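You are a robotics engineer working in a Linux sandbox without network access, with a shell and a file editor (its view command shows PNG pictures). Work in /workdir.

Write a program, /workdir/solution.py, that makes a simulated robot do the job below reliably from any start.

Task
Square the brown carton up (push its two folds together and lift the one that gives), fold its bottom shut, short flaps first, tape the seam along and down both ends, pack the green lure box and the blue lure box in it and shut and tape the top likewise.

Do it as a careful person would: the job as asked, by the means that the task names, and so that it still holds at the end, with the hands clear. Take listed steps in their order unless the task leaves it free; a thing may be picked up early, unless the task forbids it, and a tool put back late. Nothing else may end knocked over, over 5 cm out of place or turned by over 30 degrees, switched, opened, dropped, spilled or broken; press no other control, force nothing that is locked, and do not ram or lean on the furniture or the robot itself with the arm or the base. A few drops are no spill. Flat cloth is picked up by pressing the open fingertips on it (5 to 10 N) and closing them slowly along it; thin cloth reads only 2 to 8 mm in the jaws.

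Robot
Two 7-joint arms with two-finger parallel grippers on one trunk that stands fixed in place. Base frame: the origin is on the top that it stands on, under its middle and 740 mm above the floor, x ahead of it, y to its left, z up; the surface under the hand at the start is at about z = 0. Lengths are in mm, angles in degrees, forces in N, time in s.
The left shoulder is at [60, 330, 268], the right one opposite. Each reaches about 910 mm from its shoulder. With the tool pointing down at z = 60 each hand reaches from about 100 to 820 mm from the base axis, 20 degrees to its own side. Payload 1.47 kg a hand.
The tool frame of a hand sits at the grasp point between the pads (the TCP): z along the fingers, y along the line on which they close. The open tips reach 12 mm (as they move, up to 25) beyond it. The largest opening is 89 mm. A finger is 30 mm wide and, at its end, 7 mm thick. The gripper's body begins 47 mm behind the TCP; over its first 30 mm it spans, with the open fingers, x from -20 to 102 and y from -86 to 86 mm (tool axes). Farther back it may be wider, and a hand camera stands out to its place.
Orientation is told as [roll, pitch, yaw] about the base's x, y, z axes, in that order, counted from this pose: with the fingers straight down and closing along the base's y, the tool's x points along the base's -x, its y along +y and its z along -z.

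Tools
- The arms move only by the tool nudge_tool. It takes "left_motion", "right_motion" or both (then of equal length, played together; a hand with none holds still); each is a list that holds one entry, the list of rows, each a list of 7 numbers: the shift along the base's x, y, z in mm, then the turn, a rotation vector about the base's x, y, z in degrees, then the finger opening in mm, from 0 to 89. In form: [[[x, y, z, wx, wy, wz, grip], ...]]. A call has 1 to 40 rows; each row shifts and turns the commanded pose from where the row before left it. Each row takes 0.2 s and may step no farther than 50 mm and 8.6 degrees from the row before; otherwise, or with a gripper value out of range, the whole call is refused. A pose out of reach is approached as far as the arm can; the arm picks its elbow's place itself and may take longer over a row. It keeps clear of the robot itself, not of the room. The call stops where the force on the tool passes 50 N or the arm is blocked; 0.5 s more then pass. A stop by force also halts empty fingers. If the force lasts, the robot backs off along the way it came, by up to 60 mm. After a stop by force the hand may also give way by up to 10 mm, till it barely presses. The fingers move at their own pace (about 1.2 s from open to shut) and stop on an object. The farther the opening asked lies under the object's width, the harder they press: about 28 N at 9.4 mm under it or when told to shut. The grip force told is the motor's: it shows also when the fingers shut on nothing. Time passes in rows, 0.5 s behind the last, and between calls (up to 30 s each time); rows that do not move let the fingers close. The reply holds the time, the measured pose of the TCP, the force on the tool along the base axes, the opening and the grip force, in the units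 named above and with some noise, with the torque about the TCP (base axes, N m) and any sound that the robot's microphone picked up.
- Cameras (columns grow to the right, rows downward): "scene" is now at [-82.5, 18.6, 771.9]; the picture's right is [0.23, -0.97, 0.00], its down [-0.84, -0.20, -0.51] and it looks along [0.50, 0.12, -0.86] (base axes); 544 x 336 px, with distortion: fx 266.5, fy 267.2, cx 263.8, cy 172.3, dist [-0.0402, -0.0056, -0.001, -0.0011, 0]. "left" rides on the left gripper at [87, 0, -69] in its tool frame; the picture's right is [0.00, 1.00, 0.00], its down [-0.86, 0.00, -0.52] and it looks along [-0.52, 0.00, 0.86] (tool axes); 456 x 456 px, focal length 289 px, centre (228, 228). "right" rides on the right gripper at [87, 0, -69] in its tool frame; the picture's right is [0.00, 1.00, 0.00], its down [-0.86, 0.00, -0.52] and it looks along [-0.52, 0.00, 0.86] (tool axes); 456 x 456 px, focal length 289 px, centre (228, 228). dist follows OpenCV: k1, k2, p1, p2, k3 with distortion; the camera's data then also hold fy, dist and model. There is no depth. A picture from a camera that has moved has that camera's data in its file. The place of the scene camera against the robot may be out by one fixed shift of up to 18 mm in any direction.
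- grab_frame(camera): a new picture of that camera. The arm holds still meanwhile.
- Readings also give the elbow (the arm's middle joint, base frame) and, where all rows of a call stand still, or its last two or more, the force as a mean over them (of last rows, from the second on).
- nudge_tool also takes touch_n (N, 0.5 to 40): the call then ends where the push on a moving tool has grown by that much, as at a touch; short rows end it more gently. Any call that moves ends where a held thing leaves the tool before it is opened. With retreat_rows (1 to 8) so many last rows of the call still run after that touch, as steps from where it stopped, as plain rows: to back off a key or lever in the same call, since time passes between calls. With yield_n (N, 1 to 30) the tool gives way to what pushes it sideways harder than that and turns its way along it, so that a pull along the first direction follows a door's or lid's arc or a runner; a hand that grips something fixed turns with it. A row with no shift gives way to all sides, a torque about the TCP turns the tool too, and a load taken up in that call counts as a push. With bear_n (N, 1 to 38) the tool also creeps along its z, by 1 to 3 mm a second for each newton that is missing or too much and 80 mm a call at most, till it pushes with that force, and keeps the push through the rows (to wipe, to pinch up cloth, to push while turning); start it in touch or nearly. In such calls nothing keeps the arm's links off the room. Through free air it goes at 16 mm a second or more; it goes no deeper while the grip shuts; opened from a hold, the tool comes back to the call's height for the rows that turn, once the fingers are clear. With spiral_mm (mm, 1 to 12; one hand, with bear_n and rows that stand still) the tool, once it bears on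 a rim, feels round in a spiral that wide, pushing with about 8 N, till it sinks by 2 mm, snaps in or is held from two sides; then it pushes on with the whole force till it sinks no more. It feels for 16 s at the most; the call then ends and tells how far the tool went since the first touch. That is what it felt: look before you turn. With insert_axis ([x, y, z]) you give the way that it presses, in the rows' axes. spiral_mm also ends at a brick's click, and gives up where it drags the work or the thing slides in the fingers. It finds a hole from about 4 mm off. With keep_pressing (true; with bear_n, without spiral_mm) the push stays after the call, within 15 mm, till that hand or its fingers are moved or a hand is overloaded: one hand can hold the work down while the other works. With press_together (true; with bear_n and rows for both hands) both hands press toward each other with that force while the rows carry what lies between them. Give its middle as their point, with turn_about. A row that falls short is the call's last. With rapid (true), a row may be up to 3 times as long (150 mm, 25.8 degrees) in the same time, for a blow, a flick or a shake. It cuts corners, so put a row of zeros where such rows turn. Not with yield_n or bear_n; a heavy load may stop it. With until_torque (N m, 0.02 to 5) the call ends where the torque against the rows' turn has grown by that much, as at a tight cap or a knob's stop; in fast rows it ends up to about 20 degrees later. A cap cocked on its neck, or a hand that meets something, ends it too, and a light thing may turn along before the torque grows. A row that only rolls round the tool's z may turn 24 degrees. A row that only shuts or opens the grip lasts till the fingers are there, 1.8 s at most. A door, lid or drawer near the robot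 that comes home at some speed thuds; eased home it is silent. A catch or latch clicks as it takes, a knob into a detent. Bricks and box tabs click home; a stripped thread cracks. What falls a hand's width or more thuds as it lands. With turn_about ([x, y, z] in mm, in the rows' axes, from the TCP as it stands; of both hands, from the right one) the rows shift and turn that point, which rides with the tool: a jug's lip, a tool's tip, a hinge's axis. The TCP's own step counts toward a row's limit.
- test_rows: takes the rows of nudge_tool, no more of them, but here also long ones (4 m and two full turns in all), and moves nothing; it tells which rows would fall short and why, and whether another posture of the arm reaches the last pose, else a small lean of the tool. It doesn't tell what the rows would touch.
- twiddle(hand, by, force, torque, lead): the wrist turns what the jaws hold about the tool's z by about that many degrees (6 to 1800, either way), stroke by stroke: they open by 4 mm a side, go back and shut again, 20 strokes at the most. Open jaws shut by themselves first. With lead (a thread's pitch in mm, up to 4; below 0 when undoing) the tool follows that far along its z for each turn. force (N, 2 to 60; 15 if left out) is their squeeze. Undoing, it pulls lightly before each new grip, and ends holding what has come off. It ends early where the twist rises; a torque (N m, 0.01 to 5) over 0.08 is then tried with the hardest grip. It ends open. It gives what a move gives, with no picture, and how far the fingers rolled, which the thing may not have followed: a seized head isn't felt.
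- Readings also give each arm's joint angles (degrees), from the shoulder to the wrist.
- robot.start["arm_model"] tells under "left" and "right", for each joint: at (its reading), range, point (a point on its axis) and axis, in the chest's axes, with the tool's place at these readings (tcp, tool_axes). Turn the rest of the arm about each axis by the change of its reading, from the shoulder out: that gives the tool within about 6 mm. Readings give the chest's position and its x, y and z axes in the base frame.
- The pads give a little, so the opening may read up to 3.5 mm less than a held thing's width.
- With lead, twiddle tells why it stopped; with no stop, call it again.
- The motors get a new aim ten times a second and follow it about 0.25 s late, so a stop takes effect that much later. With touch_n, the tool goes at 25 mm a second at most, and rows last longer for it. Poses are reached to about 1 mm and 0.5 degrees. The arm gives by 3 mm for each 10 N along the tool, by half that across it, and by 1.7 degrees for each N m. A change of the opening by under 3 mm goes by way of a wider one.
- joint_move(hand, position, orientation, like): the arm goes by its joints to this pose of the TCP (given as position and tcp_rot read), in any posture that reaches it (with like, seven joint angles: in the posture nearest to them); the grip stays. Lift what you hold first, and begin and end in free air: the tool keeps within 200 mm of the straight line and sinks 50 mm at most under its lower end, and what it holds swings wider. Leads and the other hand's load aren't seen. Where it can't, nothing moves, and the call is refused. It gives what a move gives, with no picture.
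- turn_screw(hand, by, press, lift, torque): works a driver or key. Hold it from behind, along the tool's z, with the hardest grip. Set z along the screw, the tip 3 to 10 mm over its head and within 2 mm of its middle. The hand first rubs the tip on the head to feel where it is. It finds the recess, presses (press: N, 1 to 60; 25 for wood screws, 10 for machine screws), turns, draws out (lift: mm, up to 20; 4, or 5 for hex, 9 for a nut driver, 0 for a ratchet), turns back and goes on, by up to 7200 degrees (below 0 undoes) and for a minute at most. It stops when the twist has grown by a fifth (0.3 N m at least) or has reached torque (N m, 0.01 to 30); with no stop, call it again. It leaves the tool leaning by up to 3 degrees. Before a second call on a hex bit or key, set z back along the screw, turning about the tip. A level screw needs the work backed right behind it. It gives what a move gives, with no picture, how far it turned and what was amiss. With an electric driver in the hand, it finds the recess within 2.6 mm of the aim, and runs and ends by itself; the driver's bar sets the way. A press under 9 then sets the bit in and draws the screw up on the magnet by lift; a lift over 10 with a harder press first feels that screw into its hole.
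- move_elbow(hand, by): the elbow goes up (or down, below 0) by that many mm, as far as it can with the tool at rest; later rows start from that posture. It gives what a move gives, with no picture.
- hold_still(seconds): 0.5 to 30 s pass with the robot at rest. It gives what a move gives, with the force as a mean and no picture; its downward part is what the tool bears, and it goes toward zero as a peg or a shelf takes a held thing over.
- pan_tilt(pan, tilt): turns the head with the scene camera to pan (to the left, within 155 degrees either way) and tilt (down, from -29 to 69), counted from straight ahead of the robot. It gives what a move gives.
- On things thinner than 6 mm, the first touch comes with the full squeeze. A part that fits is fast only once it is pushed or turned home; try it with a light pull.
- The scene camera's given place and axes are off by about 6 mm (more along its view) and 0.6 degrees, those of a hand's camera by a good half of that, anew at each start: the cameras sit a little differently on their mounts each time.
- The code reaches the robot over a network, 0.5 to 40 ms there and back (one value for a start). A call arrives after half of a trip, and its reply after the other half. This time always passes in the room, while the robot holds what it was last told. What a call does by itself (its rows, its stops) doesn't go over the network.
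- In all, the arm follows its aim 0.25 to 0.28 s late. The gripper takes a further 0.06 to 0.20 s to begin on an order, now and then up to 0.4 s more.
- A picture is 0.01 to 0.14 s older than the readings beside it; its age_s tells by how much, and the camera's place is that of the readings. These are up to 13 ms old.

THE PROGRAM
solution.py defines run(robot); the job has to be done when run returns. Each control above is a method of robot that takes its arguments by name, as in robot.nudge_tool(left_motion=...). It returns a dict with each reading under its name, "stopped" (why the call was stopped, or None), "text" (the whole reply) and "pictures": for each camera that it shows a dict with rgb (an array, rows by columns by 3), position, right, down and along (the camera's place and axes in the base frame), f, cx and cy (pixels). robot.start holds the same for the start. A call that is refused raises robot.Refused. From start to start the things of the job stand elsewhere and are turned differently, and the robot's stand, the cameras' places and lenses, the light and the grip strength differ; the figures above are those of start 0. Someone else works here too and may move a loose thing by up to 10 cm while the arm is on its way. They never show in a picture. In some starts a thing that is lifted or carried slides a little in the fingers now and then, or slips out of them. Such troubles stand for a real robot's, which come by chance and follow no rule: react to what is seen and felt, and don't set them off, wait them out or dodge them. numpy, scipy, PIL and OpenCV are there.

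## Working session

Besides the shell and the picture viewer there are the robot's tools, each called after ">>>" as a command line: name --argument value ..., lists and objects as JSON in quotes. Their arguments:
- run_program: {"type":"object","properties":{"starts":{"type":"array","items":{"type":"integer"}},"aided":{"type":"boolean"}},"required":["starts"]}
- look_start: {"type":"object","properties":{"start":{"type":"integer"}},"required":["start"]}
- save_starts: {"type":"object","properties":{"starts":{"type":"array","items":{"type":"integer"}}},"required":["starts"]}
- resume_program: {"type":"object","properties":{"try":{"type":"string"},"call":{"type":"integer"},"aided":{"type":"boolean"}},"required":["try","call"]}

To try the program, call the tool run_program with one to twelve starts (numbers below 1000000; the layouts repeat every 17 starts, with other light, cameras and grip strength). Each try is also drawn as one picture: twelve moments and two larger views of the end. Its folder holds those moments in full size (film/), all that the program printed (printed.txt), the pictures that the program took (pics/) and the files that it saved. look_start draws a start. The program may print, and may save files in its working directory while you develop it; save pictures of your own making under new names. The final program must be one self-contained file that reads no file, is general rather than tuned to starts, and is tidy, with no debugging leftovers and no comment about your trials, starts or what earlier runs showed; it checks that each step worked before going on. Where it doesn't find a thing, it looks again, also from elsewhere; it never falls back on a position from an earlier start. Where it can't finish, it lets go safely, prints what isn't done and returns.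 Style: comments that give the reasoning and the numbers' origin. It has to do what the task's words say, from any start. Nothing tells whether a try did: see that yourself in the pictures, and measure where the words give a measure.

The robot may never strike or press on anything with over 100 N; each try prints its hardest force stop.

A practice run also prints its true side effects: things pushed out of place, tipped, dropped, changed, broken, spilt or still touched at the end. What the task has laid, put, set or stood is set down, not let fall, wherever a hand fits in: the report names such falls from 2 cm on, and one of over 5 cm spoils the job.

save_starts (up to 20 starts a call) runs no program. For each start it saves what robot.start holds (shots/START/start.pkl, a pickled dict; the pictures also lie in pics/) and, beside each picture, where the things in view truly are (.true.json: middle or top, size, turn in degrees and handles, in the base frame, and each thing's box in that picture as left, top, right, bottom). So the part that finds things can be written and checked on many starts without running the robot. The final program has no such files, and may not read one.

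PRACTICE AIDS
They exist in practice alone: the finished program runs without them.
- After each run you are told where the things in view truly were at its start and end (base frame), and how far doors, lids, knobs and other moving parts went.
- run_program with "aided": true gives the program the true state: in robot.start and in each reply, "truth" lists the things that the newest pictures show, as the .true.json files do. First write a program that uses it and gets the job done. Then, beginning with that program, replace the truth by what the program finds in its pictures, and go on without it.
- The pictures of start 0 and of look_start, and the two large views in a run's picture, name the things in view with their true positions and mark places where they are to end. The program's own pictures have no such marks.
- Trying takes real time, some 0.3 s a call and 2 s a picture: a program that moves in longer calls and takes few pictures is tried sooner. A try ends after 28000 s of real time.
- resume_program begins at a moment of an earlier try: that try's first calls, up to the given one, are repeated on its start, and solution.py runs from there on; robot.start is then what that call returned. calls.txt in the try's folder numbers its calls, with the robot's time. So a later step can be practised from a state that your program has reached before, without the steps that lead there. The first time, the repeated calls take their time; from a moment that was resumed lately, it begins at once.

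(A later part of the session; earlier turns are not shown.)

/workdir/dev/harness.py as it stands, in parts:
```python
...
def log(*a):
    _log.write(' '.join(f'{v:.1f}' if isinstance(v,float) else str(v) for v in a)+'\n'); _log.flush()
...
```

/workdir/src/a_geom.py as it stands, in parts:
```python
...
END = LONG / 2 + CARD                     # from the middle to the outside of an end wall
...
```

>>> run_program --starts '[0,1,2,3,4,5,6,8,9,10,11,12]' --aided true

```text
start 0: the program ran to its end; ended at 759 s after 423 calls; force stops 0; side effects: none; picture: runs/063_start0/film.png
truly, at the start (base frame, mm): green lure box middle [296.0, 145.0, 16.0], turned 12.0 degrees; brown carton inside top [203.0, -73.0, 79.0], turned -3.0 degrees; blue lure box middle [223.0, 287.0, 16.0], turned 149.0 degrees; carton leaflet middle [585.0, -163.0, 133.0], turned -86.0 degrees; red sock middle [437.0, 363.0, 22.0]; blue wiping cloth middle [624.0, 318.0, 21.0]; yellow wiping cloth middle [581.0, 176.0, 22.0]; washing basket middle [622.0, 264.0, 25.0], turned -90.0 degrees; teal t-shirt middle [626.0, -580.0, 39.0]; shirt basket middle [622.0, -576.0, 35.0], turned -90.0 degrees; brown carton back bottom flap middle [350.0, -125.0, 11.0], turned to 0.0 degrees (shut 90.0, open 0.0); brown carton back top flap middle [358.0, 38.0, 11.0], turned to 0.0 degrees (shut 90.0, open 0.0); brown carton back wall middle [354.0, -43.0, 11.0], turned to 178.0 degrees (shut 90.0, open 0.0); red sock middle [420.0, -670.0, 24.0]; brown carton front top flap middle [209.0, 45.0, 2.0], turned to 0.0 degrees (shut 90.0, open 0.0)
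truly, at the end (base frame, mm): blue lure box middle [299.0, -40.0, 55.0], turned 120.0 degrees; red tape gun middle [190.0, -512.0, 29.0], turned 12.0 degrees; red sock middle [437.0, 363.0, 22.0]; red sock middle [420.0, -670.0, 24.0]; teal t-shirt middle [626.0, -580.0, 39.0]; shirt basket middle [622.0, -576.0, 35.0], turned -90.0 degrees; brown carton right wall middle [300.0, -148.0, 45.0], turned to 87.4 degrees (shut 90.0, open 0.0)
truly, parts that move: brown carton back bottom flap turns from 90 (shut) to 0 (open) degrees: 0 at the start, 0 to 90.3 on the way, 89.9 at the end; brown carton back top flap turns from 90 (shut) to 0 (open) degrees: 0 at the start, -0.8 to 90.3 on the way, 90 at the end; brown carton back wall turns from 90 (shut) to 0 (open) degrees: 178 at the start, 49.5 to 178 on the way, 92.6 at the end; brown carton front top flap turns from 90 (shut) to 0 (open) degrees: 0 at the start, -3 to 90.3 on the way, 90 at the end; brown carton front bottom flap turns from 90 (shut) to 0 (open) degrees: 0 at the start, 0 to 90.3 on the way, 90 at the end; brown carton left bottom flap turns from 90 (shut) to 0 (open) degrees: 0 at the start, -6 to 147.5 on the way, 89.9 at the end; brown carton left wall turns from 90 (shut) to 0 (open) degrees: 2 at the start, 2 to 130.5 on the way, 87.4 at the end; brown carton left top flap turns from 90 (shut) to 0 (open) degrees: 0 at the start, 0 to 94.8 on the way, 89.8 at the end

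start 1: the program ran to its end; ended at 737 s after 412 calls; force stops 0; side effects: none; picture: runs/063_start1/film.png
truly, at the start (base frame, mm): green lure box middle [79.0, 181.0, 16.0], turned 120.0 degrees; brown carton inside top [190.0, -74.0, 79.0], turned -63.0 degrees; blue lure box middle [270.0, 210.0, 16.0], turned -160.0 degrees; carton leaflet middle [569.0, -143.0, 133.0], turned -90.0 degrees; brown carton right top flap middle [377.0, -186.0, 4.0], turned to -0.0 degrees (shut 90.0, open 0.0); teal t-shirt middle [626.0, -580.0, 39.0]; red sock middle [437.0, 363.0, 22.0]; shirt basket middle [622.0, -576.0, 35.0], turned -90.0 degrees; brown carton back top flap middle [364.0, -153.0, 11.0], turned to 0.0 degrees (shut 90.0, open 0.0); brown carton back wall middle [292.0, -190.0, 11.0], turned to 178.0 degrees (shut 90.0, open 0.0); yellow wiping cloth middle [581.0, 176.0, 22.0]; blue wiping cloth middle [624.0, 318.0, 21.0]; washing basket middle [622.0, 264.0, 25.0], turned -90.0 degrees; brown carton back bottom flap middle [220.0, -227.0, 11.0], turned to 0.0 degrees (shut 90.0, open 0.0); red tape gun middle [214.0, -524.0, 29.0], turned 13.0 degrees; red sock middle [420.0, -670.0, 24.0]
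truly, at the end (base frame, mm): brown carton middle [111.0, 184.0, 110.0], turned -29.0 degrees; green lure box middle [65.0, 92.0, 33.0], turned 151.0 degrees; blue lure box middle [69.0, 73.0, 61.0], turned -29.0 degrees; red tape gun middle [214.0, -524.0, 29.0], turned 13.0 degrees; red sock middle [437.0, 363.0, 22.0]; red sock middle [420.0, -670.0, 24.0]; brown carton front top flap middle [89.0, 145.0, 120.0], turned to 110.4 degrees (shut 90.0, open 0.0); teal t-shirt middle [626.0, -580.0, 39.0]; shirt basket middle [622.0, -576.0, 35.0], turned -90.0 degrees
truly, parts that move: brown carton right top flap turns from 90 (shut) to 0 (open) degrees: -0 at the start, -12.6 to 91.5 on the way, 36.9 at the end; brown carton back top flap turns from 90 (shut) to 0 (open) degrees: 0 at the start, -9.1 to 4.3 on the way, 0.4 at the end; brown carton back wall turns from 90 (shut) to 0 (open) degrees: 178 at the start, 49.8 to 178 on the way, 92.6 at the end; brown carton back bottom flap turns from 90 (shut) to 0 (open) degrees: 0 at the start, -0.6 to 90.3 on the way, 88.1 at the end; brown carton front bottom flap turns from 90 (shut) to 0 (open) degrees: 0 at the start, 0 to 90.4 on the way, 53.1 at the end; brown carton left bottom flap turns from 90 (shut) to 0 (open) degrees: 0 at the start, -5.9 to 146.1 on the way, 89.6 at the end; brown carton left wall turns from 90 (shut) to 0 (open) degrees: 2 at the start, 2 to 130.2 on the way, 89.1 at the end; brown carton front top flap turns from 90 (shut) to 0 (open) degrees: 0 at the start, -2.3 to 153.9 on the way, 110.4 at the end

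start 2: the program ran to its end; ended at 542 s after 290 calls; force stops 2, the hardest at 63 N; side effects: zander box is still touched; picture: runs/063_start2/film.png
truly, at the start (base frame, mm): green lure box middle [273.0, 93.0, 16.0], turned -157.0 degrees; brown carton inside top [87.0, -77.0, 79.0], turned -90.0 degrees; blue lure box middle [276.0, 251.0, 16.0], turned -31.0 degrees; red sock middle [437.0, 363.0, 22.0]; yellow wiping cloth middle [581.0, 176.0, 22.0]; blue wiping cloth middle [624.0, 318.0, 21.0]; washing basket middle [622.0, 264.0, 25.0], turned -90.0 degrees; carton leaflet middle [620.0, -151.0, 133.0], turned -90.0 degrees; brown carton left top flap middle [202.0, -42.0, 8.0], turned to 0.0 degrees (shut 90.0, open 0.0); brown carton front top flap middle [206.0, -77.0, 2.0], turned to 0.0 degrees (shut 90.0, open 0.0); brown carton back top flap middle [206.0, -227.0, 11.0], turned to 0.0 degrees (shut 90.0, open 0.0); brown carton left wall middle [124.0, -42.0, 8.0], turned to 2.0 degrees (shut 90.0, open 0.0); brown carton back wall middle [124.0, -227.0, 11.0], turned to 178.0 degrees (shut 90.0, open 0.0)
truly, at the end (base frame, mm): brown carton middle [428.0, -36.0, 2.0], turned -91.0 degrees; green lure box middle [97.0, 116.0, 22.0], turned 31.0 degrees; brown carton inside top [391.0, -35.0, 79.0], turned -91.0 degrees; blue lure box middle [248.0, 240.0, 16.0], turned -90.0 degrees; brown carton front bottom flap middle [361.0, -34.0, 32.0], turned to 51.3 degrees (shut 90.0, open 0.0); brown carton left bottom flap middle [389.0, 39.0, 79.0], turned to 87.1 degrees (shut 90.0, open 0.0); brown carton back bottom flap middle [362.0, -34.0, 125.0], turned to 52.0 degrees (shut 90.0, open 0.0); brown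 carton left wall middle [431.0, 76.0, 79.0], turned to 89.9 degrees (shut 90.0, open 0.0); red sock middle [437.0, 363.0, 22.0]; brown carton back wall middle [428.0, -36.0, 155.0], turned to 90.1 degrees (shut 90.0, open 0.0); brown carton left top flap middle [508.0, 74.0, 79.0], turned to 0.3 degrees (shut 90.0, open 0.0); brown carton front top flap middle [510.0, -37.0, 2.0], turned to 1.0 degrees (shut 90.0, open 0.0)
truly, parts that move: brown carton left top flap turns from 90 (shut) to 0 (open) degrees: 0 at the start, 0 to 0.4 on the way, 0.3 at the end; brown carton front top flap turns from 90 (shut) to 0 (open) degrees: 0 at the start, -1.5 to 1.9 on the way, 1 at the end; brown carton back top flap turns from 90 (shut) to 0 (open) degrees: 0 at the start, 0 to 2.6 on the way, 0.8 at the end; brown carton left wall turns from 90 (shut) to 0 (open) degrees: 2 at the start, 2 to 130.8 on the way, 89.9 at the end; brown carton back wall turns from 90 (shut) to 0 (open) degrees: 178 at the start, 49.2 to 178 on the way, 90.1 at the end; brown carton right top flap turns from 90 (shut) to 0 (open) degrees: -0 at the start, -0 to -0 on the way, -0 at the end; brown carton back bottom flap turns from 90 (shut) to 0 (open) degrees: 0 at the start, 0 to 90.4 on the way, 52 at the end; brown carton front bottom flap turns from 90 (shut) to 0 (open) degrees: 0 at the start, 0 to 90.4 on the way, 51.3 at the end

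start 3: the program ran to its end; ended at 764 s after 431 calls; force stops 0; side effects: none; picture: runs/063_start3/film.png
truly, at the start (base frame, mm): green lure box middle [201.0, 44.0, 16.0], turned -157.0 degrees; brown carton inside top [87.0, -140.0, 79.0], turned -102.0 degrees; blue lure box middle [188.0, 212.0, 16.0], turned 109.0 degrees; carton leaflet middle [550.0, -220.0, 133.0], turned -93.0 degrees; red tape gun middle [239.0, -555.0, 29.0], turned 17.0 degrees; brown carton back top flap middle [172.0, -312.0, 11.0], turned to 0.0 degrees (shut 90.0, open 0.0); yellow wiping cloth middle [581.0, 126.0, 22.0]; brown carton front top flap middle [203.0, -165.0, 2.0], turned to 0.0 degrees (shut 90.0, open 0.0); red sock middle [437.0, 313.0, 22.0]; brown carton left top flap middle [206.0, -130.0, 8.0], turned to 0.0 degrees (shut 90.0, open 0.0); brown carton back wall middle [92.0, -295.0, 11.0], turned to 178.0 degrees (shut 90.0, open 0.0); washing basket middle [622.0, 214.0, 25.0], turned -90.0 degrees; teal t-shirt middle [626.0, -629.0, 39.0]; shirt basket middle [622.0, -626.0, 35.0], turned -90.0 degrees; blue wiping cloth middle [623.0, 269.0, 21.0]
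truly, at the end (base frame, mm): blue lure box middle [300.0, -27.0, 55.0], turned 120.0 degrees; red tape gun middle [240.0, -554.0, 29.0], turned 17.0 degrees; red sock middle [437.0, 313.0, 22.0]; red sock middle [421.0, -720.0, 24.0]; carton leaflet middle [550.0, -220.0, 133.0], turned -93.0 degrees; teal t-shirt middle [626.0, -629.0, 39.0]; brown carton right wall middle [300.0, -146.0, 45.0], turned to 88.0 degrees (shut 90.0, open 0.0)
truly, parts that move: brown carton back top flap turns from 90 (shut) to 0 (open) degrees: 0 at the start, 0 to 90.3 on the way, 90 at the end; brown carton front top flap turns from 90 (shut) to 0 (open) degrees: 0 at the start, -2.6 to 90.3 on the way, 90 at the end; brown carton left top flap turns from 90 (shut) to 0 (open) degrees: 0 at the start, 0 to 95.3 on the way, 89.8 at the end; brown carton back wall turns from 90 (shut) to 0 (open) degrees: 178 at the start, 50.2 to 178 on the way, 92 at the end; brown carton left wall turns from 90 (shut) to 0 (open) degrees: 2 at the start, 2 to 129.8 on the way, 88.1 at the end; brown carton left bottom flap turns from 90 (shut) to 0 (open) degrees: 0 at the start, -5.9 to 146.5 on the way, 89.8 at the end; brown carton front bottom flap turns from 90 (shut) to 0 (open) degrees: 0 at the start, 0 to 90.3 on the way, 90 at the end; brown carton back bottom flap turns from 90 (shut) to 0 (open) degrees: 0 at the start, 0 to 90.3 on the way, 89.9 at the end

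start 4: the program ran to its end; ended at 517 s after 290 calls; force stops 0; side effects: none; picture: runs/063_start4/film.png
truly, at the start (base frame, mm): green lure box middle [215.0, 125.0, 16.0], turned -12.0 degrees; brown carton inside top [177.0, -76.0, 79.0], turned -80.0 degrees; blue lure box middle [106.0, 224.0, 16.0], turned 7.0 degrees; blue wiping cloth middle [623.0, 319.0, 21.0]; washing basket middle [622.0, 264.0, 25.0], turned -90.0 degrees; yellow wiping cloth middle [581.0, 176.0, 22.0]; red sock middle [437.0, 363.0, 22.0]; carton leaflet middle [551.0, -158.0, 133.0], turned -83.0 degrees; brown carton left top flap middle [284.0, -22.0, 8.0], turned to 0.0 degrees (shut 90.0, open 0.0); brown carton front top flap middle [294.0, -56.0, 2.0], turned to 0.0 degrees (shut 90.0, open 0.0); brown carton back top flap middle [319.0, -203.0, 11.0], turned to 0.0 degrees (shut 90.0, open 0.0); brown carton left wall middle [208.0, -35.0, 8.0], turned to 2.0 degrees (shut 90.0, open 0.0); brown carton back wall middle [239.0, -217.0, 11.0], turned to 178.0 degrees (shut 90.0, open 0.0); brown carton left bottom flap middle [131.0, -48.0, 8.0], turned to 0.0 degrees (shut 90.0, open 0.0); brown carton front bottom flap middle [133.0, -83.0, 2.0], turned to 0.0 degrees (shut 90.0, open 0.0); brown carton back bottom flap middle [159.0, -231.0, 11.0], turned to 0.0 degrees (shut 90.0, open 0.0)
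truly, at the end (base frame, mm): brown carton middle [378.0, -36.0, 45.0], turned -90.0 degrees; green lure box middle [183.0, 160.0, 16.0], turned 25.0 degrees; blue lure box middle [107.0, 220.0, 16.0], turned 8.0 degrees; red tape gun middle [223.0, -504.0, 29.0], turned 16.0 degrees; red sock middle [437.0, 363.0, 22.0]; red sock middle [421.0, -670.0, 24.0]; brown carton right top flap middle [302.0, -148.0, 122.0], turned to -0.0 degrees (shut 90.0, open 0.0); brown carton left top flap middle [302.0, 76.0, 122.0], turned to 0.3 degrees (shut 90.0, open 0.0); teal t-shirt middle [626.0, -579.0, 39.0]; shirt basket middle [622.0, -576.0, 35.0], turned -90.0 degrees; brown carton right wall middle [302.0, -148.0, 45.0], turned to 89.8 degrees (shut 90.0, open 0.0)
truly, parts that move: brown carton left top flap turns from 90 (shut) to 0 (open) degrees: 0 at the start, 0 to 0.4 on the way, 0.3 at the end; brown carton front top flap turns from 90 (shut) to 0 (open) degrees: 0 at the start, -2.3 to 0.9 on the way, -0.7 at the end; brown carton back top flap turns from 90 (shut) to 0 (open) degrees: 0 at the start, 0 to 3.4 on the way, 0.7 at the end; brown carton left wall turns from 90 (shut) to 0 (open) degrees: 2 at the start, 2 to 130.3 on the way, 89.8 at the end; brown carton back wall turns from 90 (shut) to 0 (open) degrees: 178 at the start, 49.7 to 178 on the way, 90.2 at the end; brown carton left bottom flap turns from 90 (shut) to 0 (open) degrees: 0 at the start, -5.9 to 146.2 on the way, 89.9 at the end; brown carton front bottom flap turns from 90 (shut) to 0 (open) degrees: 0 at the start, 0 to 90.3 on the way, 90.2 at the end; brown carton back bottom flap turns from 90 (shut) to 0 (open) degrees: 0 at the start, -1.2 to 90.3 on the way, 89.9 at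 the end

start 5: the program ran to its end; ended at 703 s after 390 calls; force stops 0; side effects: none; picture: runs/063_start5/film.png
truly, at the start (base frame, mm): green lure box middle [280.0, 98.0, 16.0], turned 86.0 degrees; brown carton inside top [87.0, -77.0, 79.0], turned -90.0 degrees; blue lure box middle [240.0, 286.0, 16.0], turned -128.0 degrees; red sock middle [437.0, 363.0, 22.0]; carton leaflet middle [620.0, -151.0, 133.0], turned -90.0 degrees; brown carton left top flap middle [202.0, -42.0, 8.0], turned to 0.0 degrees (shut 90.0, open 0.0); brown carton front top flap middle [206.0, -77.0, 2.0], turned to 0.0 degrees (shut 90.0, open 0.0); yellow wiping cloth middle [581.0, 176.0, 22.0]; brown carton back top flap middle [206.0, -227.0, 11.0], turned to 0.0 degrees (shut 90.0, open 0.0); blue wiping cloth middle [623.0, 319.0, 21.0]; washing basket middle [622.0, 264.0, 25.0], turned -90.0 degrees; brown carton left wall middle [125.0, -42.0, 8.0], turned to 2.0 degrees (shut 90.0, open 0.0); brown carton back wall middle [125.0, -227.0, 11.0], turned to 178.0 degrees (shut 90.0, open 0.0)
truly, at the end (base frame, mm): green lure box middle [302.0, -40.0, 23.0], turned 120.0 degrees; brown carton inside top [303.0, -33.0, 8.0], turned -90.0 degrees; blue lure box middle [303.0, -39.0, 55.0], turned 121.0 degrees; red sock middle [437.0, 363.0, 22.0]; red tape gun middle [176.0, -491.0, 29.0], turned 10.0 degrees; red sock middle [421.0, -670.0, 24.0]; teal t-shirt middle [626.0, -579.0, 39.0]; shirt basket middle [622.0, -576.0, 35.0], turned -90.0 degrees; brown carton right wall middle [304.0, -148.0, 45.0], turned to 88.1 degrees (shut 90.0, open 0.0)
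truly, parts that move: brown carton left top flap turns from 90 (shut) to 0 (open) degrees: 0 at the start, 0 to 95 on the way, 89.7 at the end; brown carton front top flap turns from 90 (shut) to 0 (open) degrees: 0 at the start, -3.6 to 90.3 on the way, 90 at the end; brown carton back top flap turns from 90 (shut) to 0 (open) degrees: 0 at the start, 0 to 90.3 on the way, 90 at the end; brown carton left wall turns from 90 (shut) to 0 (open) degrees: 2 at the start, 2 to 130.6 on the way, 88.1 at the end; brown carton back wall turns from 90 (shut) to 0 (open) degrees: 178 at the start, 49.4 to 178 on the way, 91.9 at the end; brown carton right top flap turns from 90 (shut) to 0 (open) degrees: -0 at the start, -0 to 90 on the way, 89.7 at the end; brown carton left bottom flap turns from 90 (shut) to 0 (open) degrees: 0 at the start, -6 to 145.8 on the way, 89.7 at the end; brown carton front bottom flap turns from 90 (shut) to 0 (open) degrees: 0 at the start, 0 to 90.3 on the way, 90 at the end

start 6: the program ran to its end; ended at 723 s after 408 calls; force stops 0; side effects: none; picture: runs/063_start6/film.png
truly, at the start (base frame, mm): green lure box middle [229.0, 78.0, 16.0], turned -177.0 degrees; brown carton inside top [194.0, -87.0, 79.0], turned -88.0 degrees; blue lure box middle [218.0, 293.0, 16.0], turned -147.0 degrees; red sock middle [437.0, 363.0, 22.0]; carton leaflet middle [576.0, -156.0, 133.0], turned -81.0 degrees; yellow wiping cloth middle [581.0, 176.0, 22.0]; blue wiping cloth middle [623.0, 319.0, 21.0]; washing basket middle [622.0, 264.0, 25.0], turned -90.0 degrees; brown carton back top flap middle [318.0, -232.0, 11.0], turned to 0.0 degrees (shut 90.0, open 0.0); brown carton front top flap middle [312.0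, -82.0, 2.0], turned to 0.0 degrees (shut 90.0, open 0.0); brown carton left top flap middle [307.0, -47.0, 8.0], turned to 0.0 degrees (shut 90.0, open 0.0); brown carton back wall middle [237.0, -235.0, 11.0], turned to 178.0 degrees (shut 90.0, open 0.0); brown carton left wall middle [229.0, -51.0, 8.0], turned to 2.0 degrees (shut 90.0, open 0.0); brown carton left bottom flap middle [152.0, -54.0, 8.0], turned to 0.0 degrees (shut 90.0, open 0.0); brown carton back bottom flap middle [156.0, -239.0, 11.0], turned to 0.0 degrees (shut 90.0, open 0.0); brown carton front bottom flap middle [149.0, -89.0, 2.0], turned to 0.0 degrees (shut 90.0, open 0.0)
truly, at the end (base frame, mm): brown carton middle [378.0, -33.0, 45.0], turned -90.0 degrees; green lure box middle [302.0, -41.0, 23.0], turned 120.0 degrees; brown carton inside top [301.0, -33.0, 8.0], turned -90.0 degrees; red tape gun middle [184.0, -487.0, 29.0], turned -12.0 degrees; red sock middle [437.0, 363.0, 22.0]; red sock middle [421.0, -670.0, 24.0]; teal t-shirt middle [626.0, -579.0, 39.0]; shirt basket middle [622.0, -576.0, 35.0], turned -90.0 degrees; brown carton right wall middle [301.0, -148.0, 45.0], turned to 87.8 degrees (shut 90.0, open 0.0)
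truly, parts that move: brown carton back top flap turns from 90 (shut) to 0 (open) degrees: 0 at the start, 0 to 90.3 on the way, 90 at the end; brown carton front top flap turns from 90 (shut) to 0 (open) degrees: 0 at the start, -3.8 to 90.3 on the way, 90 at the end; brown carton left top flap turns from 90 (shut) to 0 (open) degrees: 0 at the start, 0 to 95 on the way, 89.7 at the end; brown carton back wall turns from 90 (shut) to 0 (open) degrees: 178 at the start, 49.2 to 178 on the way, 92.2 at the end; brown carton left wall turns from 90 (shut) to 0 (open) degrees: 2 at the start, 2 to 130.7 on the way, 87.8 at the end; brown carton left bottom flap turns from 90 (shut) to 0 (open) degrees: 0 at the start, -6 to 145.9 on the way, 89.7 at the end; brown carton back bottom flap turns from 90 (shut) to 0 (open) degrees: 0 at the start, -1 to 90.5 on the way, 90 at the end; brown carton front bottom flap turns from 90 (shut) to 0 (open) degrees: 0 at the start, 0 to 90.4 on the way, 90 at the end

start 8: the program ran to its end; ended at 736 s after 427 calls; force stops 0; side effects: none; picture: runs/063_start8/film.png
truly, at the start (base frame, mm): green lure box middle [312.0, 116.0, 16.0], turned -176.0 degrees; brown carton inside top [133.0, -132.0, 79.0], turned -69.0 degrees; blue lure box middle [295.0, 238.0, 16.0], turned -19.0 degrees; carton leaflet middle [617.0, -185.0, 133.0], turned -91.0 degrees; yellow wiping cloth middle [581.0, 176.0, 22.0]; brown carton back top flap middle [297.0, -230.0, 11.0], turned to 0.0 degrees (shut 90.0, open 0.0); red sock middle [437.0, 363.0, 22.0]; washing basket middle [622.0, 264.0, 25.0], turned -90.0 degrees; brown carton front top flap middle [244.0, -90.0, 2.0], turned to 0.0 degrees (shut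 90.0, open 0.0); blue wiping cloth middle [623.0, 319.0, 21.0]; brown carton back wall middle [220.0, -259.0, 11.0], turned to 178.0 degrees (shut 90.0, open 0.0); brown carton left top flap middle [228.0, -58.0, 8.0], turned to 0.0 degrees (shut 90.0, open 0.0); brown carton left wall middle [155.0, -86.0, 8.0], turned to 2.0 degrees (shut 90.0, open 0.0); brown carton back bottom flap middle [144.0, -288.0, 11.0], turned to 0.0 degrees (shut 90.0, open 0.0); brown carton front bottom flap middle [91.0, -147.0, 2.0], turned to 0.0 degrees (shut 90.0, open 0.0); brown carton left bottom flap middle [83.0, -113.0, 8.0], turned to 0.0 degrees (shut 90.0, open 0.0)
truly, at the end (base frame, mm): green lure box middle [302.0, -23.0, 23.0], turned -59.0 degrees; blue lure box middle [301.0, -37.0, 55.0], turned -59.0 degrees; red sock middle [437.0, 363.0, 22.0]; red tape gun middle [176.0, -486.0, 29.0], turned -10.0 degrees; red sock middle [421.0, -670.0, 24.0]; teal t-shirt middle [626.0, -579.0, 39.0]; shirt basket middle [622.0, -576.0, 35.0], turned -90.0 degrees
truly, parts that move: brown carton back top flap turns from 90 (shut) to 0 (open) degrees: 0 at the start, -0.9 to 90.3 on the way, 90 at the end; brown carton front top flap turns from 90 (shut) to 0 (open) degrees: 0 at the start, -2.2 to 90.3 on the way, 90 at the end; brown carton back wall turns from 90 (shut) to 0 (open) degrees: 178 at the start, 49.1 to 178 on the way, 92.6 at the end; brown carton left top flap turns from 90 (shut) to 0 (open) degrees: 0 at the start, 0 to 95.6 on the way, 89.7 at the end; brown carton left wall turns from 90 (shut) to 0 (open) degrees: 2 at the start, 2 to 130.9 on the way, 87.4 at the end; brown carton back bottom flap turns from 90 (shut) to 0 (open) degrees: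 0 at the start, 0 to 90.3 on the way, 89.9 at the end; brown carton front bottom flap turns from 90 (shut) to 0 (open) degrees: 0 at the start, 0 to 90.3 on the way, 90 at the end; brown carton left bottom flap turns from 90 (shut) to 0 (open) degrees: 0 at the start, -5.9 to 145.8 on the way, 89.8 at the end

start 9: the program ran to its end; ended at 494 s after 264 calls; force stops 1, the hardest at 50 N; side effects: zander box is still touched; picture: runs/063_start9/film.png
truly, at the start (base frame, mm): green lure box middle [262.0, 151.0, 16.0], turned 1.0 degrees; brown carton inside top [112.0, -154.0, 79.0], turned -100.0 degrees; blue lure box middle [255.0, 330.0, 16.0], turned -124.0 degrees; carton leaflet middle [574.0, -167.0, 133.0], turned -93.0 degrees; red sock middle [437.0, 363.0, 22.0]; yellow wiping cloth middle [581.0, 176.0, 22.0]; brown carton left top flap middle [231.0, -140.0, 8.0], turned to 0.0 degrees (shut 90.0, open 0.0); brown carton front top flap middle [228.0, -175.0, 2.0], turned to 0.0 degrees (shut 90.0, open 0.0); washing basket middle [622.0, 264.0, 25.0], turned -90.0 degrees; blue wiping cloth middle [623.0, 319.0, 21.0]; brown carton back top flap middle [202.0, -323.0, 11.0], turned to 0.0 degrees (shut 90.0, open 0.0); brown carton left wall middle [154.0, -126.0, 8.0], turned to 2.0 degrees (shut 90.0, open 0.0); brown carton back wall middle [122.0, -308.0, 11.0], turned to 178.0 degrees (shut 90.0, open 0.0); brown carton left bottom flap middle [78.0, -112.0, 8.0], turned to 0.0 degrees (shut 90.0, open 0.0)
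truly, at the end (base frame, mm): green lure box middle [144.0, 135.0, 16.0], turned 60.0 degrees; brown carton inside top [451.0, -20.0, 42.0], turned -76.0 degrees; blue lure box middle [255.0, 330.0, 16.0], turned -124.0 degrees; brown carton left bottom flap middle [431.0, 52.0, 39.0], turned to 87.6 degrees (shut 90.0, open 0.0); brown carton left wall middle [440.0, 93.0, 75.0], turned to 90.5 degrees (shut 90.0, open 0.0); brown carton back bottom flap middle [397.0, -32.0, 38.0], turned to 52.2 degrees (shut 90.0, open 0.0); brown carton back wall middle [401.0, -31.0, 111.0], turned to 89.5 degrees (shut 90.0, open 0.0); red sock middle [437.0, 363.0, 22.0]; brown carton left top flap middle [475.0, 102.0, 144.0], turned to 0.2 degrees (shut 90.0, open 0.0); brown carton back top flap middle [438.0, -22.0, 183.0], turned to 1.5 degrees (shut 90.0, open 0.0); brown carton front bottom flap middle [477.0, -14.0, 2.0], turned to 62.6 degrees (shut 90.0, open 0.0); brown carton front top flap middle [569.0, 10.0, 113.0], turned to 1.3 degrees (shut 90.0, open 0.0)
truly, parts that move: brown carton left top flap turns from 90 (shut) to 0 (open) degrees: 0 at the start, 0 to 0.4 on the way, 0.2 at the end; brown carton front top flap turns from 90 (shut) to 0 (open) degrees: 0 at the start, -1.9 to 2.8 on the way, 1.3 at the end; brown carton back top flap turns from 90 (shut) to 0 (open) degrees: 0 at the start, 0 to 3.4 on the way, 1.5 at the end; brown carton left wall turns from 90 (shut) to 0 (open) degrees: 2 at the start, 2 to 130.9 on the way, 90.5 at the end; brown carton back wall turns from 90 (shut) to 0 (open) degrees: 178 at the start, 49.1 to 178 on the way, 89.5 at the end; brown carton left bottom flap turns from 90 (shut) to 0 (open) degrees: 0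 at the start, -6.1 to 145.7 on the way, 87.6 at the end; brown carton front bottom flap turns from 90 (shut) to 0 (open) degrees: 0 at the start, 0 to 90.4 on the way, 62.6 at the end; brown carton back bottom flap turns from 90 (shut) to 0 (open) degrees: 0 at the start, 0 to 90.4 on the way, 52.2 at the end

start 10: the program ran to its end; ended at 130 s after 71 calls; force stops 0; side effects: none; picture: runs/063_start10/film.png
truly, at the start (base frame, mm): green lure box middle [239.0, 184.0, 16.0], turned 12.0 degrees; brown carton inside top [93.0, -15.0, 79.0], turned -86.0 degrees; blue lure box middle [215.0, 334.0, 16.0], turned 152.0 degrees; carton leaflet middle [584.0, -113.0, 133.0], turned -91.0 degrees; teal t-shirt middle [626.0, -530.0, 39.0]; shirt basket middle [622.0, -526.0, 35.0], turned -90.0 degrees; red tape gun middle [187.0, -471.0, 29.0], turned 7.0 degrees; brown carton back top flap middle [221.0, -156.0, 11.0], turned to 0.0 degrees (shut 90.0, open 0.0)
truly, at the end (base frame, mm): brown carton middle [313.0, -9.0, 2.0], turned -91.0 degrees; green lure box middle [191.0, 179.0, 16.0], turned 0.0 degrees; brown carton inside top [276.0, -8.0, 79.0], turned -91.0 degrees; blue lure box middle [215.0, 334.0, 16.0], turned 152.0 degrees; red sock middle [437.0, 413.0, 22.0]; red tape gun middle [187.0, -471.0, 29.0], turned 7.0 degrees; red sock middle [420.0, -620.0, 24.0]; teal t-shirt middle [626.0, -530.0, 39.0]; shirt basket middle [622.0, -526.0, 35.0], turned -90.0 degrees; brown carton right bottom flap middle [234.0, -154.0, 69.0], turned to -0.0 degrees (shut 90.0, open 0.0)
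truly, parts that move: brown carton back top flap turns from 90 (shut) to 0 (open) degrees: 0 at the start, 0 to 0 on the way, 0 at the end; brown carton left top flap turns from 90 (shut) to 0 (open) degrees: 0 at the start, 0 to 0.4 on the way, 0.3 at the end; brown carton left wall turns from 90 (shut) to 0 (open) degrees: 2 at the start, 2 to 113.9 on the way, 62.6 at the end; brown carton front top flap turns from 90 (shut) to 0 (open) degrees: 0 at the start, 0 to 0 on the way, 0 at the end; brown carton left bottom flap turns from 90 (shut) to 0 (open) degrees: 0 at the start, 0 to 0.4 on the way, 0.3 at the end; brown carton front bottom flap turns from 90 (shut) to 0 (open) degrees: 0 at the start, 0 to 0 on the way, 0 at the end; brown carton back wall turns from 90 (shut) to 0 (open) degrees: 178 at the start, 66.1 to 178 on the way, 117.4 at the end; brown carton right top flap turns from 90 (shut) to 0 (open) degrees: -0 at the start, -0 to -0 on the way, -0 at the end

start 11: the program ran to its end; ended at 700 s after 409 calls; force stops 0; side effects: none; picture: runs/063_start11/film.png
truly, at the start (base frame, mm): green lure box middle [227.0, 159.0, 16.0], turned 157.0 degrees; brown carton inside top [112.0, -88.0, 79.0], turned -114.0 degrees; blue lure box middle [273.0, 327.0, 16.0], turned 38.0 degrees; carton leaflet middle [565.0, -162.0, 133.0], turned -87.0 degrees; brown carton left top flap middle [231.0, -103.0, 8.0], turned to 0.0 degrees (shut 90.0, open 0.0); brown carton front top flap middle [220.0, -136.0, 2.0], turned to 0.0 degrees (shut 90.0, open 0.0); red sock middle [437.0, 363.0, 22.0]; brown carton left wall middle [160.0, -71.0, 8.0], turned to 2.0 degrees (shut 90.0, open 0.0); yellow wiping cloth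 middle [581.0, 176.0, 22.0]; blue wiping cloth middle [624.0, 318.0, 21.0]; washing basket middle [622.0, 264.0, 25.0], turned -90.0 degrees; brown carton back top flap middle [159.0, -273.0, 11.0], turned to 0.0 degrees (shut 90.0, open 0.0); brown carton left bottom flap middle [90.0, -40.0, 8.0], turned to 0.0 degrees (shut 90.0, open 0.0); brown carton front bottom flap middle [72.0, -70.0, 2.0], turned to 0.0 degrees (shut 90.0, open 0.0); brown carton back wall middle [85.0, -240.0, 11.0], turned to 178.0 degrees (shut 90.0, open 0.0)
truly, at the end (base frame, mm): green lure box middle [191.0, 180.0, 16.0], turned -180.0 degrees; brown carton inside top [461.0, -32.0, 45.0], turned -87.0 degrees; blue lure box middle [273.0, 327.0, 16.0], turned 38.0 degrees; red tape gun middle [273.0, -494.0, 29.0], turned 12.0 degrees; red sock middle [437.0, 363.0, 22.0]; red sock middle [420.0, -670.0, 24.0]; teal t-shirt middle [626.0, -580.0, 39.0]; brown carton right top flap middle [523.0, -142.0, 145.0], turned to 0.1 degrees (shut 90.0, open 0.0); shirt basket middle [622.0, -576.0, 35.0], turned -90.0 degrees
truly, parts that move: brown carton left top flap turns from 90 (shut) to 0 (open) degrees: 0 at the start, 0 to 0.4 on the way, 0.3 at the end; brown carton front top flap turns from 90 (shut) to 0 (open) degrees: 0 at the start, -2.6 to 1.9 on the way, 1 at the end; brown carton left wall turns from 90 (shut) to 0 (open) degrees: 2 at the start, 2 to 130.8 on the way, 89.2 at the end; brown carton back top flap turns from 90 (shut) to 0 (open) degrees: 0 at the start, 0 to 3.7 on the way, 1.1 at the end; brown carton left bottom flap turns from 90 (shut) to 0 (open) degrees: 0 at the start, -6 to 146.8 on the way, 88.1 at the end; brown carton front bottom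 flap turns from 90 (shut) to 0 (open) degrees: 0 at the start, 0 to 90.4 on the way, 60.1 at the end; brown carton back wall turns from 90 (shut) to 0 (open) degrees: 178 at the start, 49.2 to 178 on the way, 90.8 at the end; brown carton right top flap turns from 90 (shut) to 0 (open) degrees: -0 at the start, -0 to 0.1 on the way, 0.1 at the end

start 12: the program ran to its end; ended at 793 s after 447 calls; force stops 0; side effects: none; picture: runs/063_start12/film.png
truly, at the start (base frame, mm): green lure box middle [311.0, 236.0, 16.0], turned -118.0 degrees; brown carton inside top [129.0, -136.0, 79.0], turned -67.0 degrees; blue lure box middle [183.0, 260.0, 16.0], turned 107.0 degrees; carton leaflet middle [584.0, -159.0, 133.0], turned -89.0 degrees; red sock middle [437.0, 363.0, 22.0]; teal t-shirt middle [626.0, -580.0, 39.0]; shirt basket middle [622.0, -576.0, 35.0], turned -90.0 degrees; yellow wiping cloth middle [581.0, 176.0, 22.0]; brown carton back top flap middle [297.0, -226.0, 11.0], turned to 0.0 degrees (shut 90.0, open 0.0); washing basket middle [622.0, 264.0, 25.0], turned -90.0 degrees; blue wiping cloth middle [624.0, 318.0, 21.0]; brown carton back wall middle [222.0, -259.0, 11.0], turned to 178.0 degrees (shut 90.0, open 0.0); red sock middle [420.0, -670.0, 24.0]; red tape gun middle [177.0, -525.0, 29.0], turned 1.0 degrees; brown carton left top flap middle [220.0, -58.0, 8.0], turned to 0.0 degrees (shut 90.0, open 0.0); brown carton front top flap middle [237.0, -89.0, 2.0], turned to 0.0 degrees (shut 90.0, open 0.0)
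truly, at the end (base frame, mm): brown carton middle [377.0, -43.0, 45.0], turned -91.0 degrees; green lure box middle [300.0, -48.0, 23.0], turned 119.0 degrees; blue lure box middle [301.0, -37.0, 55.0], turned 119.0 degrees; red sock middle [437.0, 363.0, 22.0]; red tape gun middle [179.0, -525.0, 29.0], turned -1.0 degrees; red sock middle [420.0, -670.0, 24.0]; teal t-shirt middle [626.0, -580.0, 39.0]; shirt basket middle [622.0, -576.0, 35.0], turned -90.0 degrees; brown carton right wall middle [299.0, -156.0, 45.0], turned to 87.8 degrees (shut 90.0, open 0.0); brown carton right top flap middle [298.0, -118.0, 84.0], turned to 89.7 degrees (shut 90.0, open 0.0)
truly, parts that move: brown carton back top flap turns from 90 (shut) to 0 (open) degrees: 0 at the start, 0 to 90.3 on the way, 89.9 at the end; brown carton back wall turns from 90 (shut) to 0 (open) degrees: 178 at the start, 48.8 to 178 on the way, 92.2 at the end; brown carton left top flap turns from 90 (shut) to 0 (open) degrees: 0 at the start, 0 to 95 on the way, 89.7 at the end; brown carton front top flap turns from 90 (shut) to 0 (open) degrees: 0 at the start, -3.2 to 90.3 on the way, 89.7 at the end; brown carton left wall turns from 90 (shut) to 0 (open) degrees: 2 at the start, 2 to 131.2 on the way, 87.8 at the end; brown carton back bottom flap turns from 90 (shut) to 0 (open) degrees: 0 at the start, -1.3 to 90.3 on the way, 89.9 at the end; brown carton front bottom flap turns from 90 (shut) to 0 (open) degrees: 0 at the start, 0 to 90.3 on the way, 90 at the end; brown carton left bottom flap turns from 90 (shut) to 0 (open) degrees: 0 at the start, -6 to 146.2 on the way, 89.7 at the end
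```

```bash
cd /workdir/dev; cat > sm <<'E'
#!/bin/bash
# summary of a batch's troubles
cd /workdir/runs; b=${1:-$(ls | sort | tail -1 | cut -c1-3)}
for d in $(ls -d ${b}_* | sort -V); do echo -n "$d: "; awk '/^=====/{s=$2} /^#/{c=$1} /TROUBLE|Traceback/{t=substr($0,9,'${W:-70}'); if(t!=p) printf "\n    [%s %s] %s",s,c,t; else printf " (again)"; p=t} /thud|snap|crack/{ } END{print ""}' $d/log.txt; done
E
chmod +x sm; ./sm; grep -c thud ../runs/063*/log.txt | tr '\n' ' '
```

```text
063_start0: 
063_start1: 
    [13 #300] the right hand cannot reach [ 465. -128.  237.] ['rig.travel(RIGHT, [s
    [13 #328] the right hand finds nothing firm to press on ['rig.press(RIGHT, -Z, H (again) (again) (again)
063_start2: 
    [11 #259] stopped in row 6 (right hand): the force on the tool passed its limit  (again)
    [11 #285] k (most recent call last):     log('TROUBLE',t,[f.line[:60] for f in t
063_start3: 
063_start4: 
    [11 #241] the fingers landed on something beside the green lure box ["('turn the (again) (again) (again) (again)
063_start5: 
063_start6: 
063_start8: 
063_start9: 
    [11 #256] stopped in row 9 (right hand): the force on the tool passed its limit 
    [11 #261] k (most recent call last):     log('TROUBLE',t,[f.line[:60] for f in t
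063_start10: 
    [5 #60] the carton did not open ["raise Trouble('the carton did not open')"] (again) (again) (again) (again)
063_start11: 
    [9 #115] stopped in row 7 (right hand): the held thing left the tool; the comma
    [11 #258] the lure box found no ground ["('turn the carton over', self.turn_over
    [11 #299] no hand can take the green lure box upright ["('turn the carton over', (again) (again) (again)
063_start12: 
    [14 #345] the right hand finds nothing firm to press on ["('tape the top', lambd
../runs/063_start0/log.txt:0 ../runs/063_start1/log.txt:0 ../runs/063_start10/log.txt:0 ../runs/063_start11/log.txt:0 ../runs/063_start12/log.txt:0 ../runs/063_start2/log.txt:0 ../runs/063_start3/log.txt:0 ../runs/063_start4/log.txt:0 ../runs/063_start5/log.txt:0 ../runs/063_start6/log.txt:0 ../runs/063_start8/log.txt:0 ../runs/063_start9/log.txt:0 
```

```bash
cd /workdir/runs; for s in 2 0; do echo "--- $s"; awk '/^===== 10/{p=1} /^===== 11/{p=0} p' 063_start$s/log.txt | grep -v joint | cut -c1-150 | head -42; done
```

```text
--- 2
===== 10 turn the carton over call 216
  T brown@[223,-31,119]y-90.0t90 in@[300.0,-31.0,156.0]y-90.0 lbf:86.8 rbf:87.6
standing [300.  -30.5   0. ] 90.0 -0.4
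#218 437s nudge L [301 445 331] F[0.2 0.5 0. ] w59.4 R [ 345 -478  345] F[-1.  -0.9 -0.9] w59.6   
#221 444s nudge L [306 113 138] F[-0.1  0.5  0.1] w59.4 R [ 306 -174  137] F[-0.3  0.1  0.3] w59.6   
#222 446s nudge L [307 110 138] F[-0.4  0.3 -0.1] w59.4 R [ 306 -171  138] F[ 0.3 -0.3  0.2] w59.6   
#223 447s nudge L [307 108 138] F[-0.6  3.9  0.4] w59.4 R [ 306 -170  138] F[-0.2 -2.2 -0.2] w59.6   
#224 448s nudge L [307 108 138] F[-0.5  8.6  0.6] w59.4 R [ 306 -169  138] F[ 0.2 -7.4 -0.4] w60.0   
#225 449s nudge L [307 108 138] F[ 0.  10.7  0.5] w60.0 R [ 307 -169  138] F[ -0.5 -10.2  -0.4] w60.7   
#226 450s nudge L [307 108 138] F[ 0.2 12.5  0.3] w60.4 R [ 307 -169  138] F[ -0.8 -12.8  -0.3] w60.7   
#227 452s nudge L [324 107 168] F[ 0.  12.8 -0.3] w60.9 R [ 324 -170  168] F[  0.4 -12.   -0.2] w60.6   
  T bbf:42.7 bw:90.4@[393,-31,195] fbf:52.2 in@[308.0,-31.0,188.0]y-89.0 lbf:87.4 rbf:86.8
#229 454s nudge L [342 104 174] F[ 1.1  8.6 -0.5] w60.3 R [ 341 -168  174] F[-0.1 -9.8 -0.4] w60.5   
  T bbf:42.8 brown@[307,-31,105]y-90.0t30 bw:90.5@[384,-32,238] fbf:51.7 in@[313.0,-31.0,190.0]y-90.0 lbf:87.4 rbf:86.8
#231 455s nudge L [342 104 174] F[-0.9 11.1 -0.5] w60.8 R [ 342 -168  174] F[  0.3 -10.4  -0.4] w60.7   
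#232 456s nudge L [343 104 174] F[-0.4 13.6  0.1] w60.8 R [ 342 -168  174] F[ -0.3 -12.8   0.2] w61.3   
#233 458s nudge L [354 102 183] F[-0.2 11.6 -0.9] w60.8 R [ 353 -168  184] F[  0.1 -11.3  -0.1] w61.0   
  T bbf:42.8 brown@[353,-33,107]y-90.0t0 bw:90.5@[353,-33,261] fbf:51.3 in@[316.0,-32.0,184.0]y-90.0 lbf:87.4 rbf:86.7
#235 460s nudge L [354 102 183] F[-0.4 13.   0.1] w60.8 R [ 353 -168  184] F[  1.1 -10.5   0.5] w61.3   
#236 461s nudge L [352 104 161] F[ 0.3 12.4 -0.7] w60.8 R [ 351 -171  161] F[ -0.3 -11.6   0.5] w61.3   
  T bbf:42.8 bw:90.5@[308,-33,226] fbf:51.1 in@[314.0,-33.0,141.0]y-90.0 lbf:87.4
#238 463s nudge L [336 104 134] F[ 0.7 12.8 -0.3] w60.8 R [ 334 -173  133] F[ -0.4 -13.2  -0.1] w60.7   
  T bbf:42.8 bw:90.4@[261,-34,165] fbf:50.9 in@[309.0,-33.0,95.0]y-91.0 lbf:87.3
#240 465s nudge L [307 104  71] F[ 1.3 14.6  1. ] w60.8 R [ 306 -174   72] F[  0.5 -13.8   0.4] w61.2   
  T bbf:80.3 brown@[378,-35,57]y-91.0t89 bw:90.7@[225,-35,59] fbf:80.3 in@[301.0,-34.0,21.0]y-91.0 lbf:89.2 rbf:89.2
#242 467s nudge L [307 104  69] F[ 0.7 14.6  2.5] w61.2 R [ 306 -173   69] F[ -0.5 -15.1   1.9] w61.2   
#243 468s nudge L [307 104  67] F[ 0.5 15.1  2.9] w61.2 R [ 306 -173   67] F[ -1.8 -15.3   2.2] w61.2   
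#244 469s nudge L [305 119  72] F[-0.4 -0.6  0.9] w59.6 R [ 305 -189   71] F[-0.5  0.1  0.8] w59.6  STOP row 3 (left hand): the held thing left the to
#245 471s nudge L [305 137 196] F[-0.1 -0.8  0.1] w59.6 R [ 304 -207  196] F[-0.8 -0.8  0.4] w59.6   
--- 0
===== 10 turn the carton over call 232
  T brown@[222,-37,119]y-89.0t90 in@[299.0,-36.0,156.0]y-89.0 lbf:90.0 rbf:90.0
standing [299.  -36.7   0. ] 91.0 0.8
#234 461s nudge L [301 446 330] F[-0.5  0.2 -0.5] w59.9 R [ 345 -479  344] F[ 0.  -0.3 -0.4] w59.4   
#237 468s nudge L [303 105 138] F[0.4 0.  0.3] w59.9 R [ 308 -180  137] F[ 0.6  0.  -0.2] w59.4   
#238 470s nudge L [304 102 138] F[ 0.   1.2 -0.6] w59.9 R [ 308 -176  137] F[-0.2 -1.2  0.1] w60.1   
#239 471s nudge L [304 102 138] F[0.  4.7 2. ] w60.5 R [ 309 -176  138] F[ 1.  -4.2 -1. ] w60.3   
#240 472s nudge L [304 102 138] F[-0.7  8.5  1.3] w60.5 R [ 310 -176  138] F[ 1.  -7.9 -1.4] w60.3   
#241 473s nudge L [303 102 138] F[-1.4 12.2  2.4] w60.7 R [ 310 -176  138] F[  1.1 -12.3  -0.7] w60.8   
#242 475s nudge L [320 102 167] F[-0.4 10.  -0.2] w60.3 R [ 327 -176  168] F[ 0.4 -8.9 -0.5] w60.2   
  T bbf:90.0 brown@[258,-38,118]y-89.0t60 bw:90.8@[392,-36,194] fbf:90.3 in@[307.0,-36.0,188.0]y-89.0 lbf:90.0 rbf:90.0
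#244 476s nudge L [321 102 166] F[-1.2 12.4 -0.4] w60.5 R [ 327 -176  169] F[  0.4 -12.   -0.9] w60.7   
#245 478s nudge L [339  99 173] F[-0.5  9.  -0.5] w60.5 R [ 344 -173  174] F[ 1.2 -9.5  0.1] w60.7   
  T bbf:90.0 bw:90.8@[383,-37,236] fbf:90.3 in@[312.0,-36.0,189.0]y-89.0 lbf:90.0 rbf:90.0
#247 480s nudge L [339  99 172] F[-1.2 11.1 -1.1] w61.2 R [ 344 -173  174] F[  0.9 -11.2  -0.4] w60.7   
#248 481s nudge L [339  99 173] F[-0.6 12.1 -1.1] w61.2 R [ 344 -173  175] F[  1.6 -11.9   1. ] w61.3   
#249 483s nudge L [351  99 183] F[-0.5 11.9 -1.3] w61.2 R [ 355 -171  184] F[  0.9 -12.5   0.1] w61.3   
  T bbf:90.0 bw:90.8@[352,-37,260] fbf:90.3 in@[314.0,-35.0,184.0]y-89.0 lbf:90.0 rbf:90.0
#251 485s nudge L [351 101 160] F[ 0.3 12.4 -1. ] w61.2 R [ 352 -173  161] F[  0.1 -12.5   1.6] w61.3   
  T bbf:90.0 bw:90.8@[309,-37,225] fbf:90.3 in@[314.0,-35.0,140.0]y-90.0 lbf:90.0
#253 487s nudge L [336 103 132] F[ 0.1 12.9 -1.6] w61.2 R [ 335 -174  133] F[  0.  -13.4   0.2] w61.3   
  T bbf:90.0 bw:90.8@[262,-36,164] fbf:90.2 in@[309.0,-34.0,93.0]y-90.0 lbf:89.9
#255 488s nudge L [307 104  70] F[ 0.4 15.2 -0.4] w61.2 R [ 306 -173   71] F[ -0.9 -16.3  -0.9] w61.3   
  T bbf:89.9 brown@[380,-34,54]y-90.0t89 bw:90.8@[226,-35,56] fbf:90.2 in@[303.0,-34.0,18.0]y-90.0 lbf:89.9 rbf:89.9
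#257 490s nudge L [307 104  68] F[ 1.  15.1 -0.3] w61.2 R [ 307 -174   68] F[ -2.2 -15.6  -0.9] w61.3   
#258 491s nudge L [307 104  66] F[ 1.1 15.7 -0.7] w61.2 R [ 306 -173   66] F[ -1.8 -15.4  -0.1] w61.3   
#259 493s nudge L [307 104  63] F[ 0.8 14.  -0.3] w61.2 R [ 307 -173   65] F[ -1.3 -14.5  -0.3] w61.3   
#260 494s nudge L [307 103  62] F[ 0.3 15.5 -1.1] w61.2 R [ 307 -174   63] F[ -1.2 -15.1  -0.4] w61.3   
#261 495s nudge L [307 104  61] F[ 0.7 14.9  0.3] w61.2 R [ 307 -174   62] F[ -1.4 -15.3   1.1] w61.3   
#262 497s nudge L [308 103  59] F[ 0.8 15.6  2.6] w61.8 R [ 307 -174   60] F[ -1.6 -15.    2.3] w61.8   
#263 498s nudge L [305 117  64] F[ 0.5 -0.4  0. ] w59.8 R [ 307 -188   66] F[ 0.8 -0.4  0.1] w59.6  STOP row 3 (left hand): the held thing left the to
#264 500s nudge L [303 138 188] F[-0.4 -0.1 -1. ] w59.8 R [ 303 -207  188] F[ 0.1 -0.1  0. ] w59.6   
```

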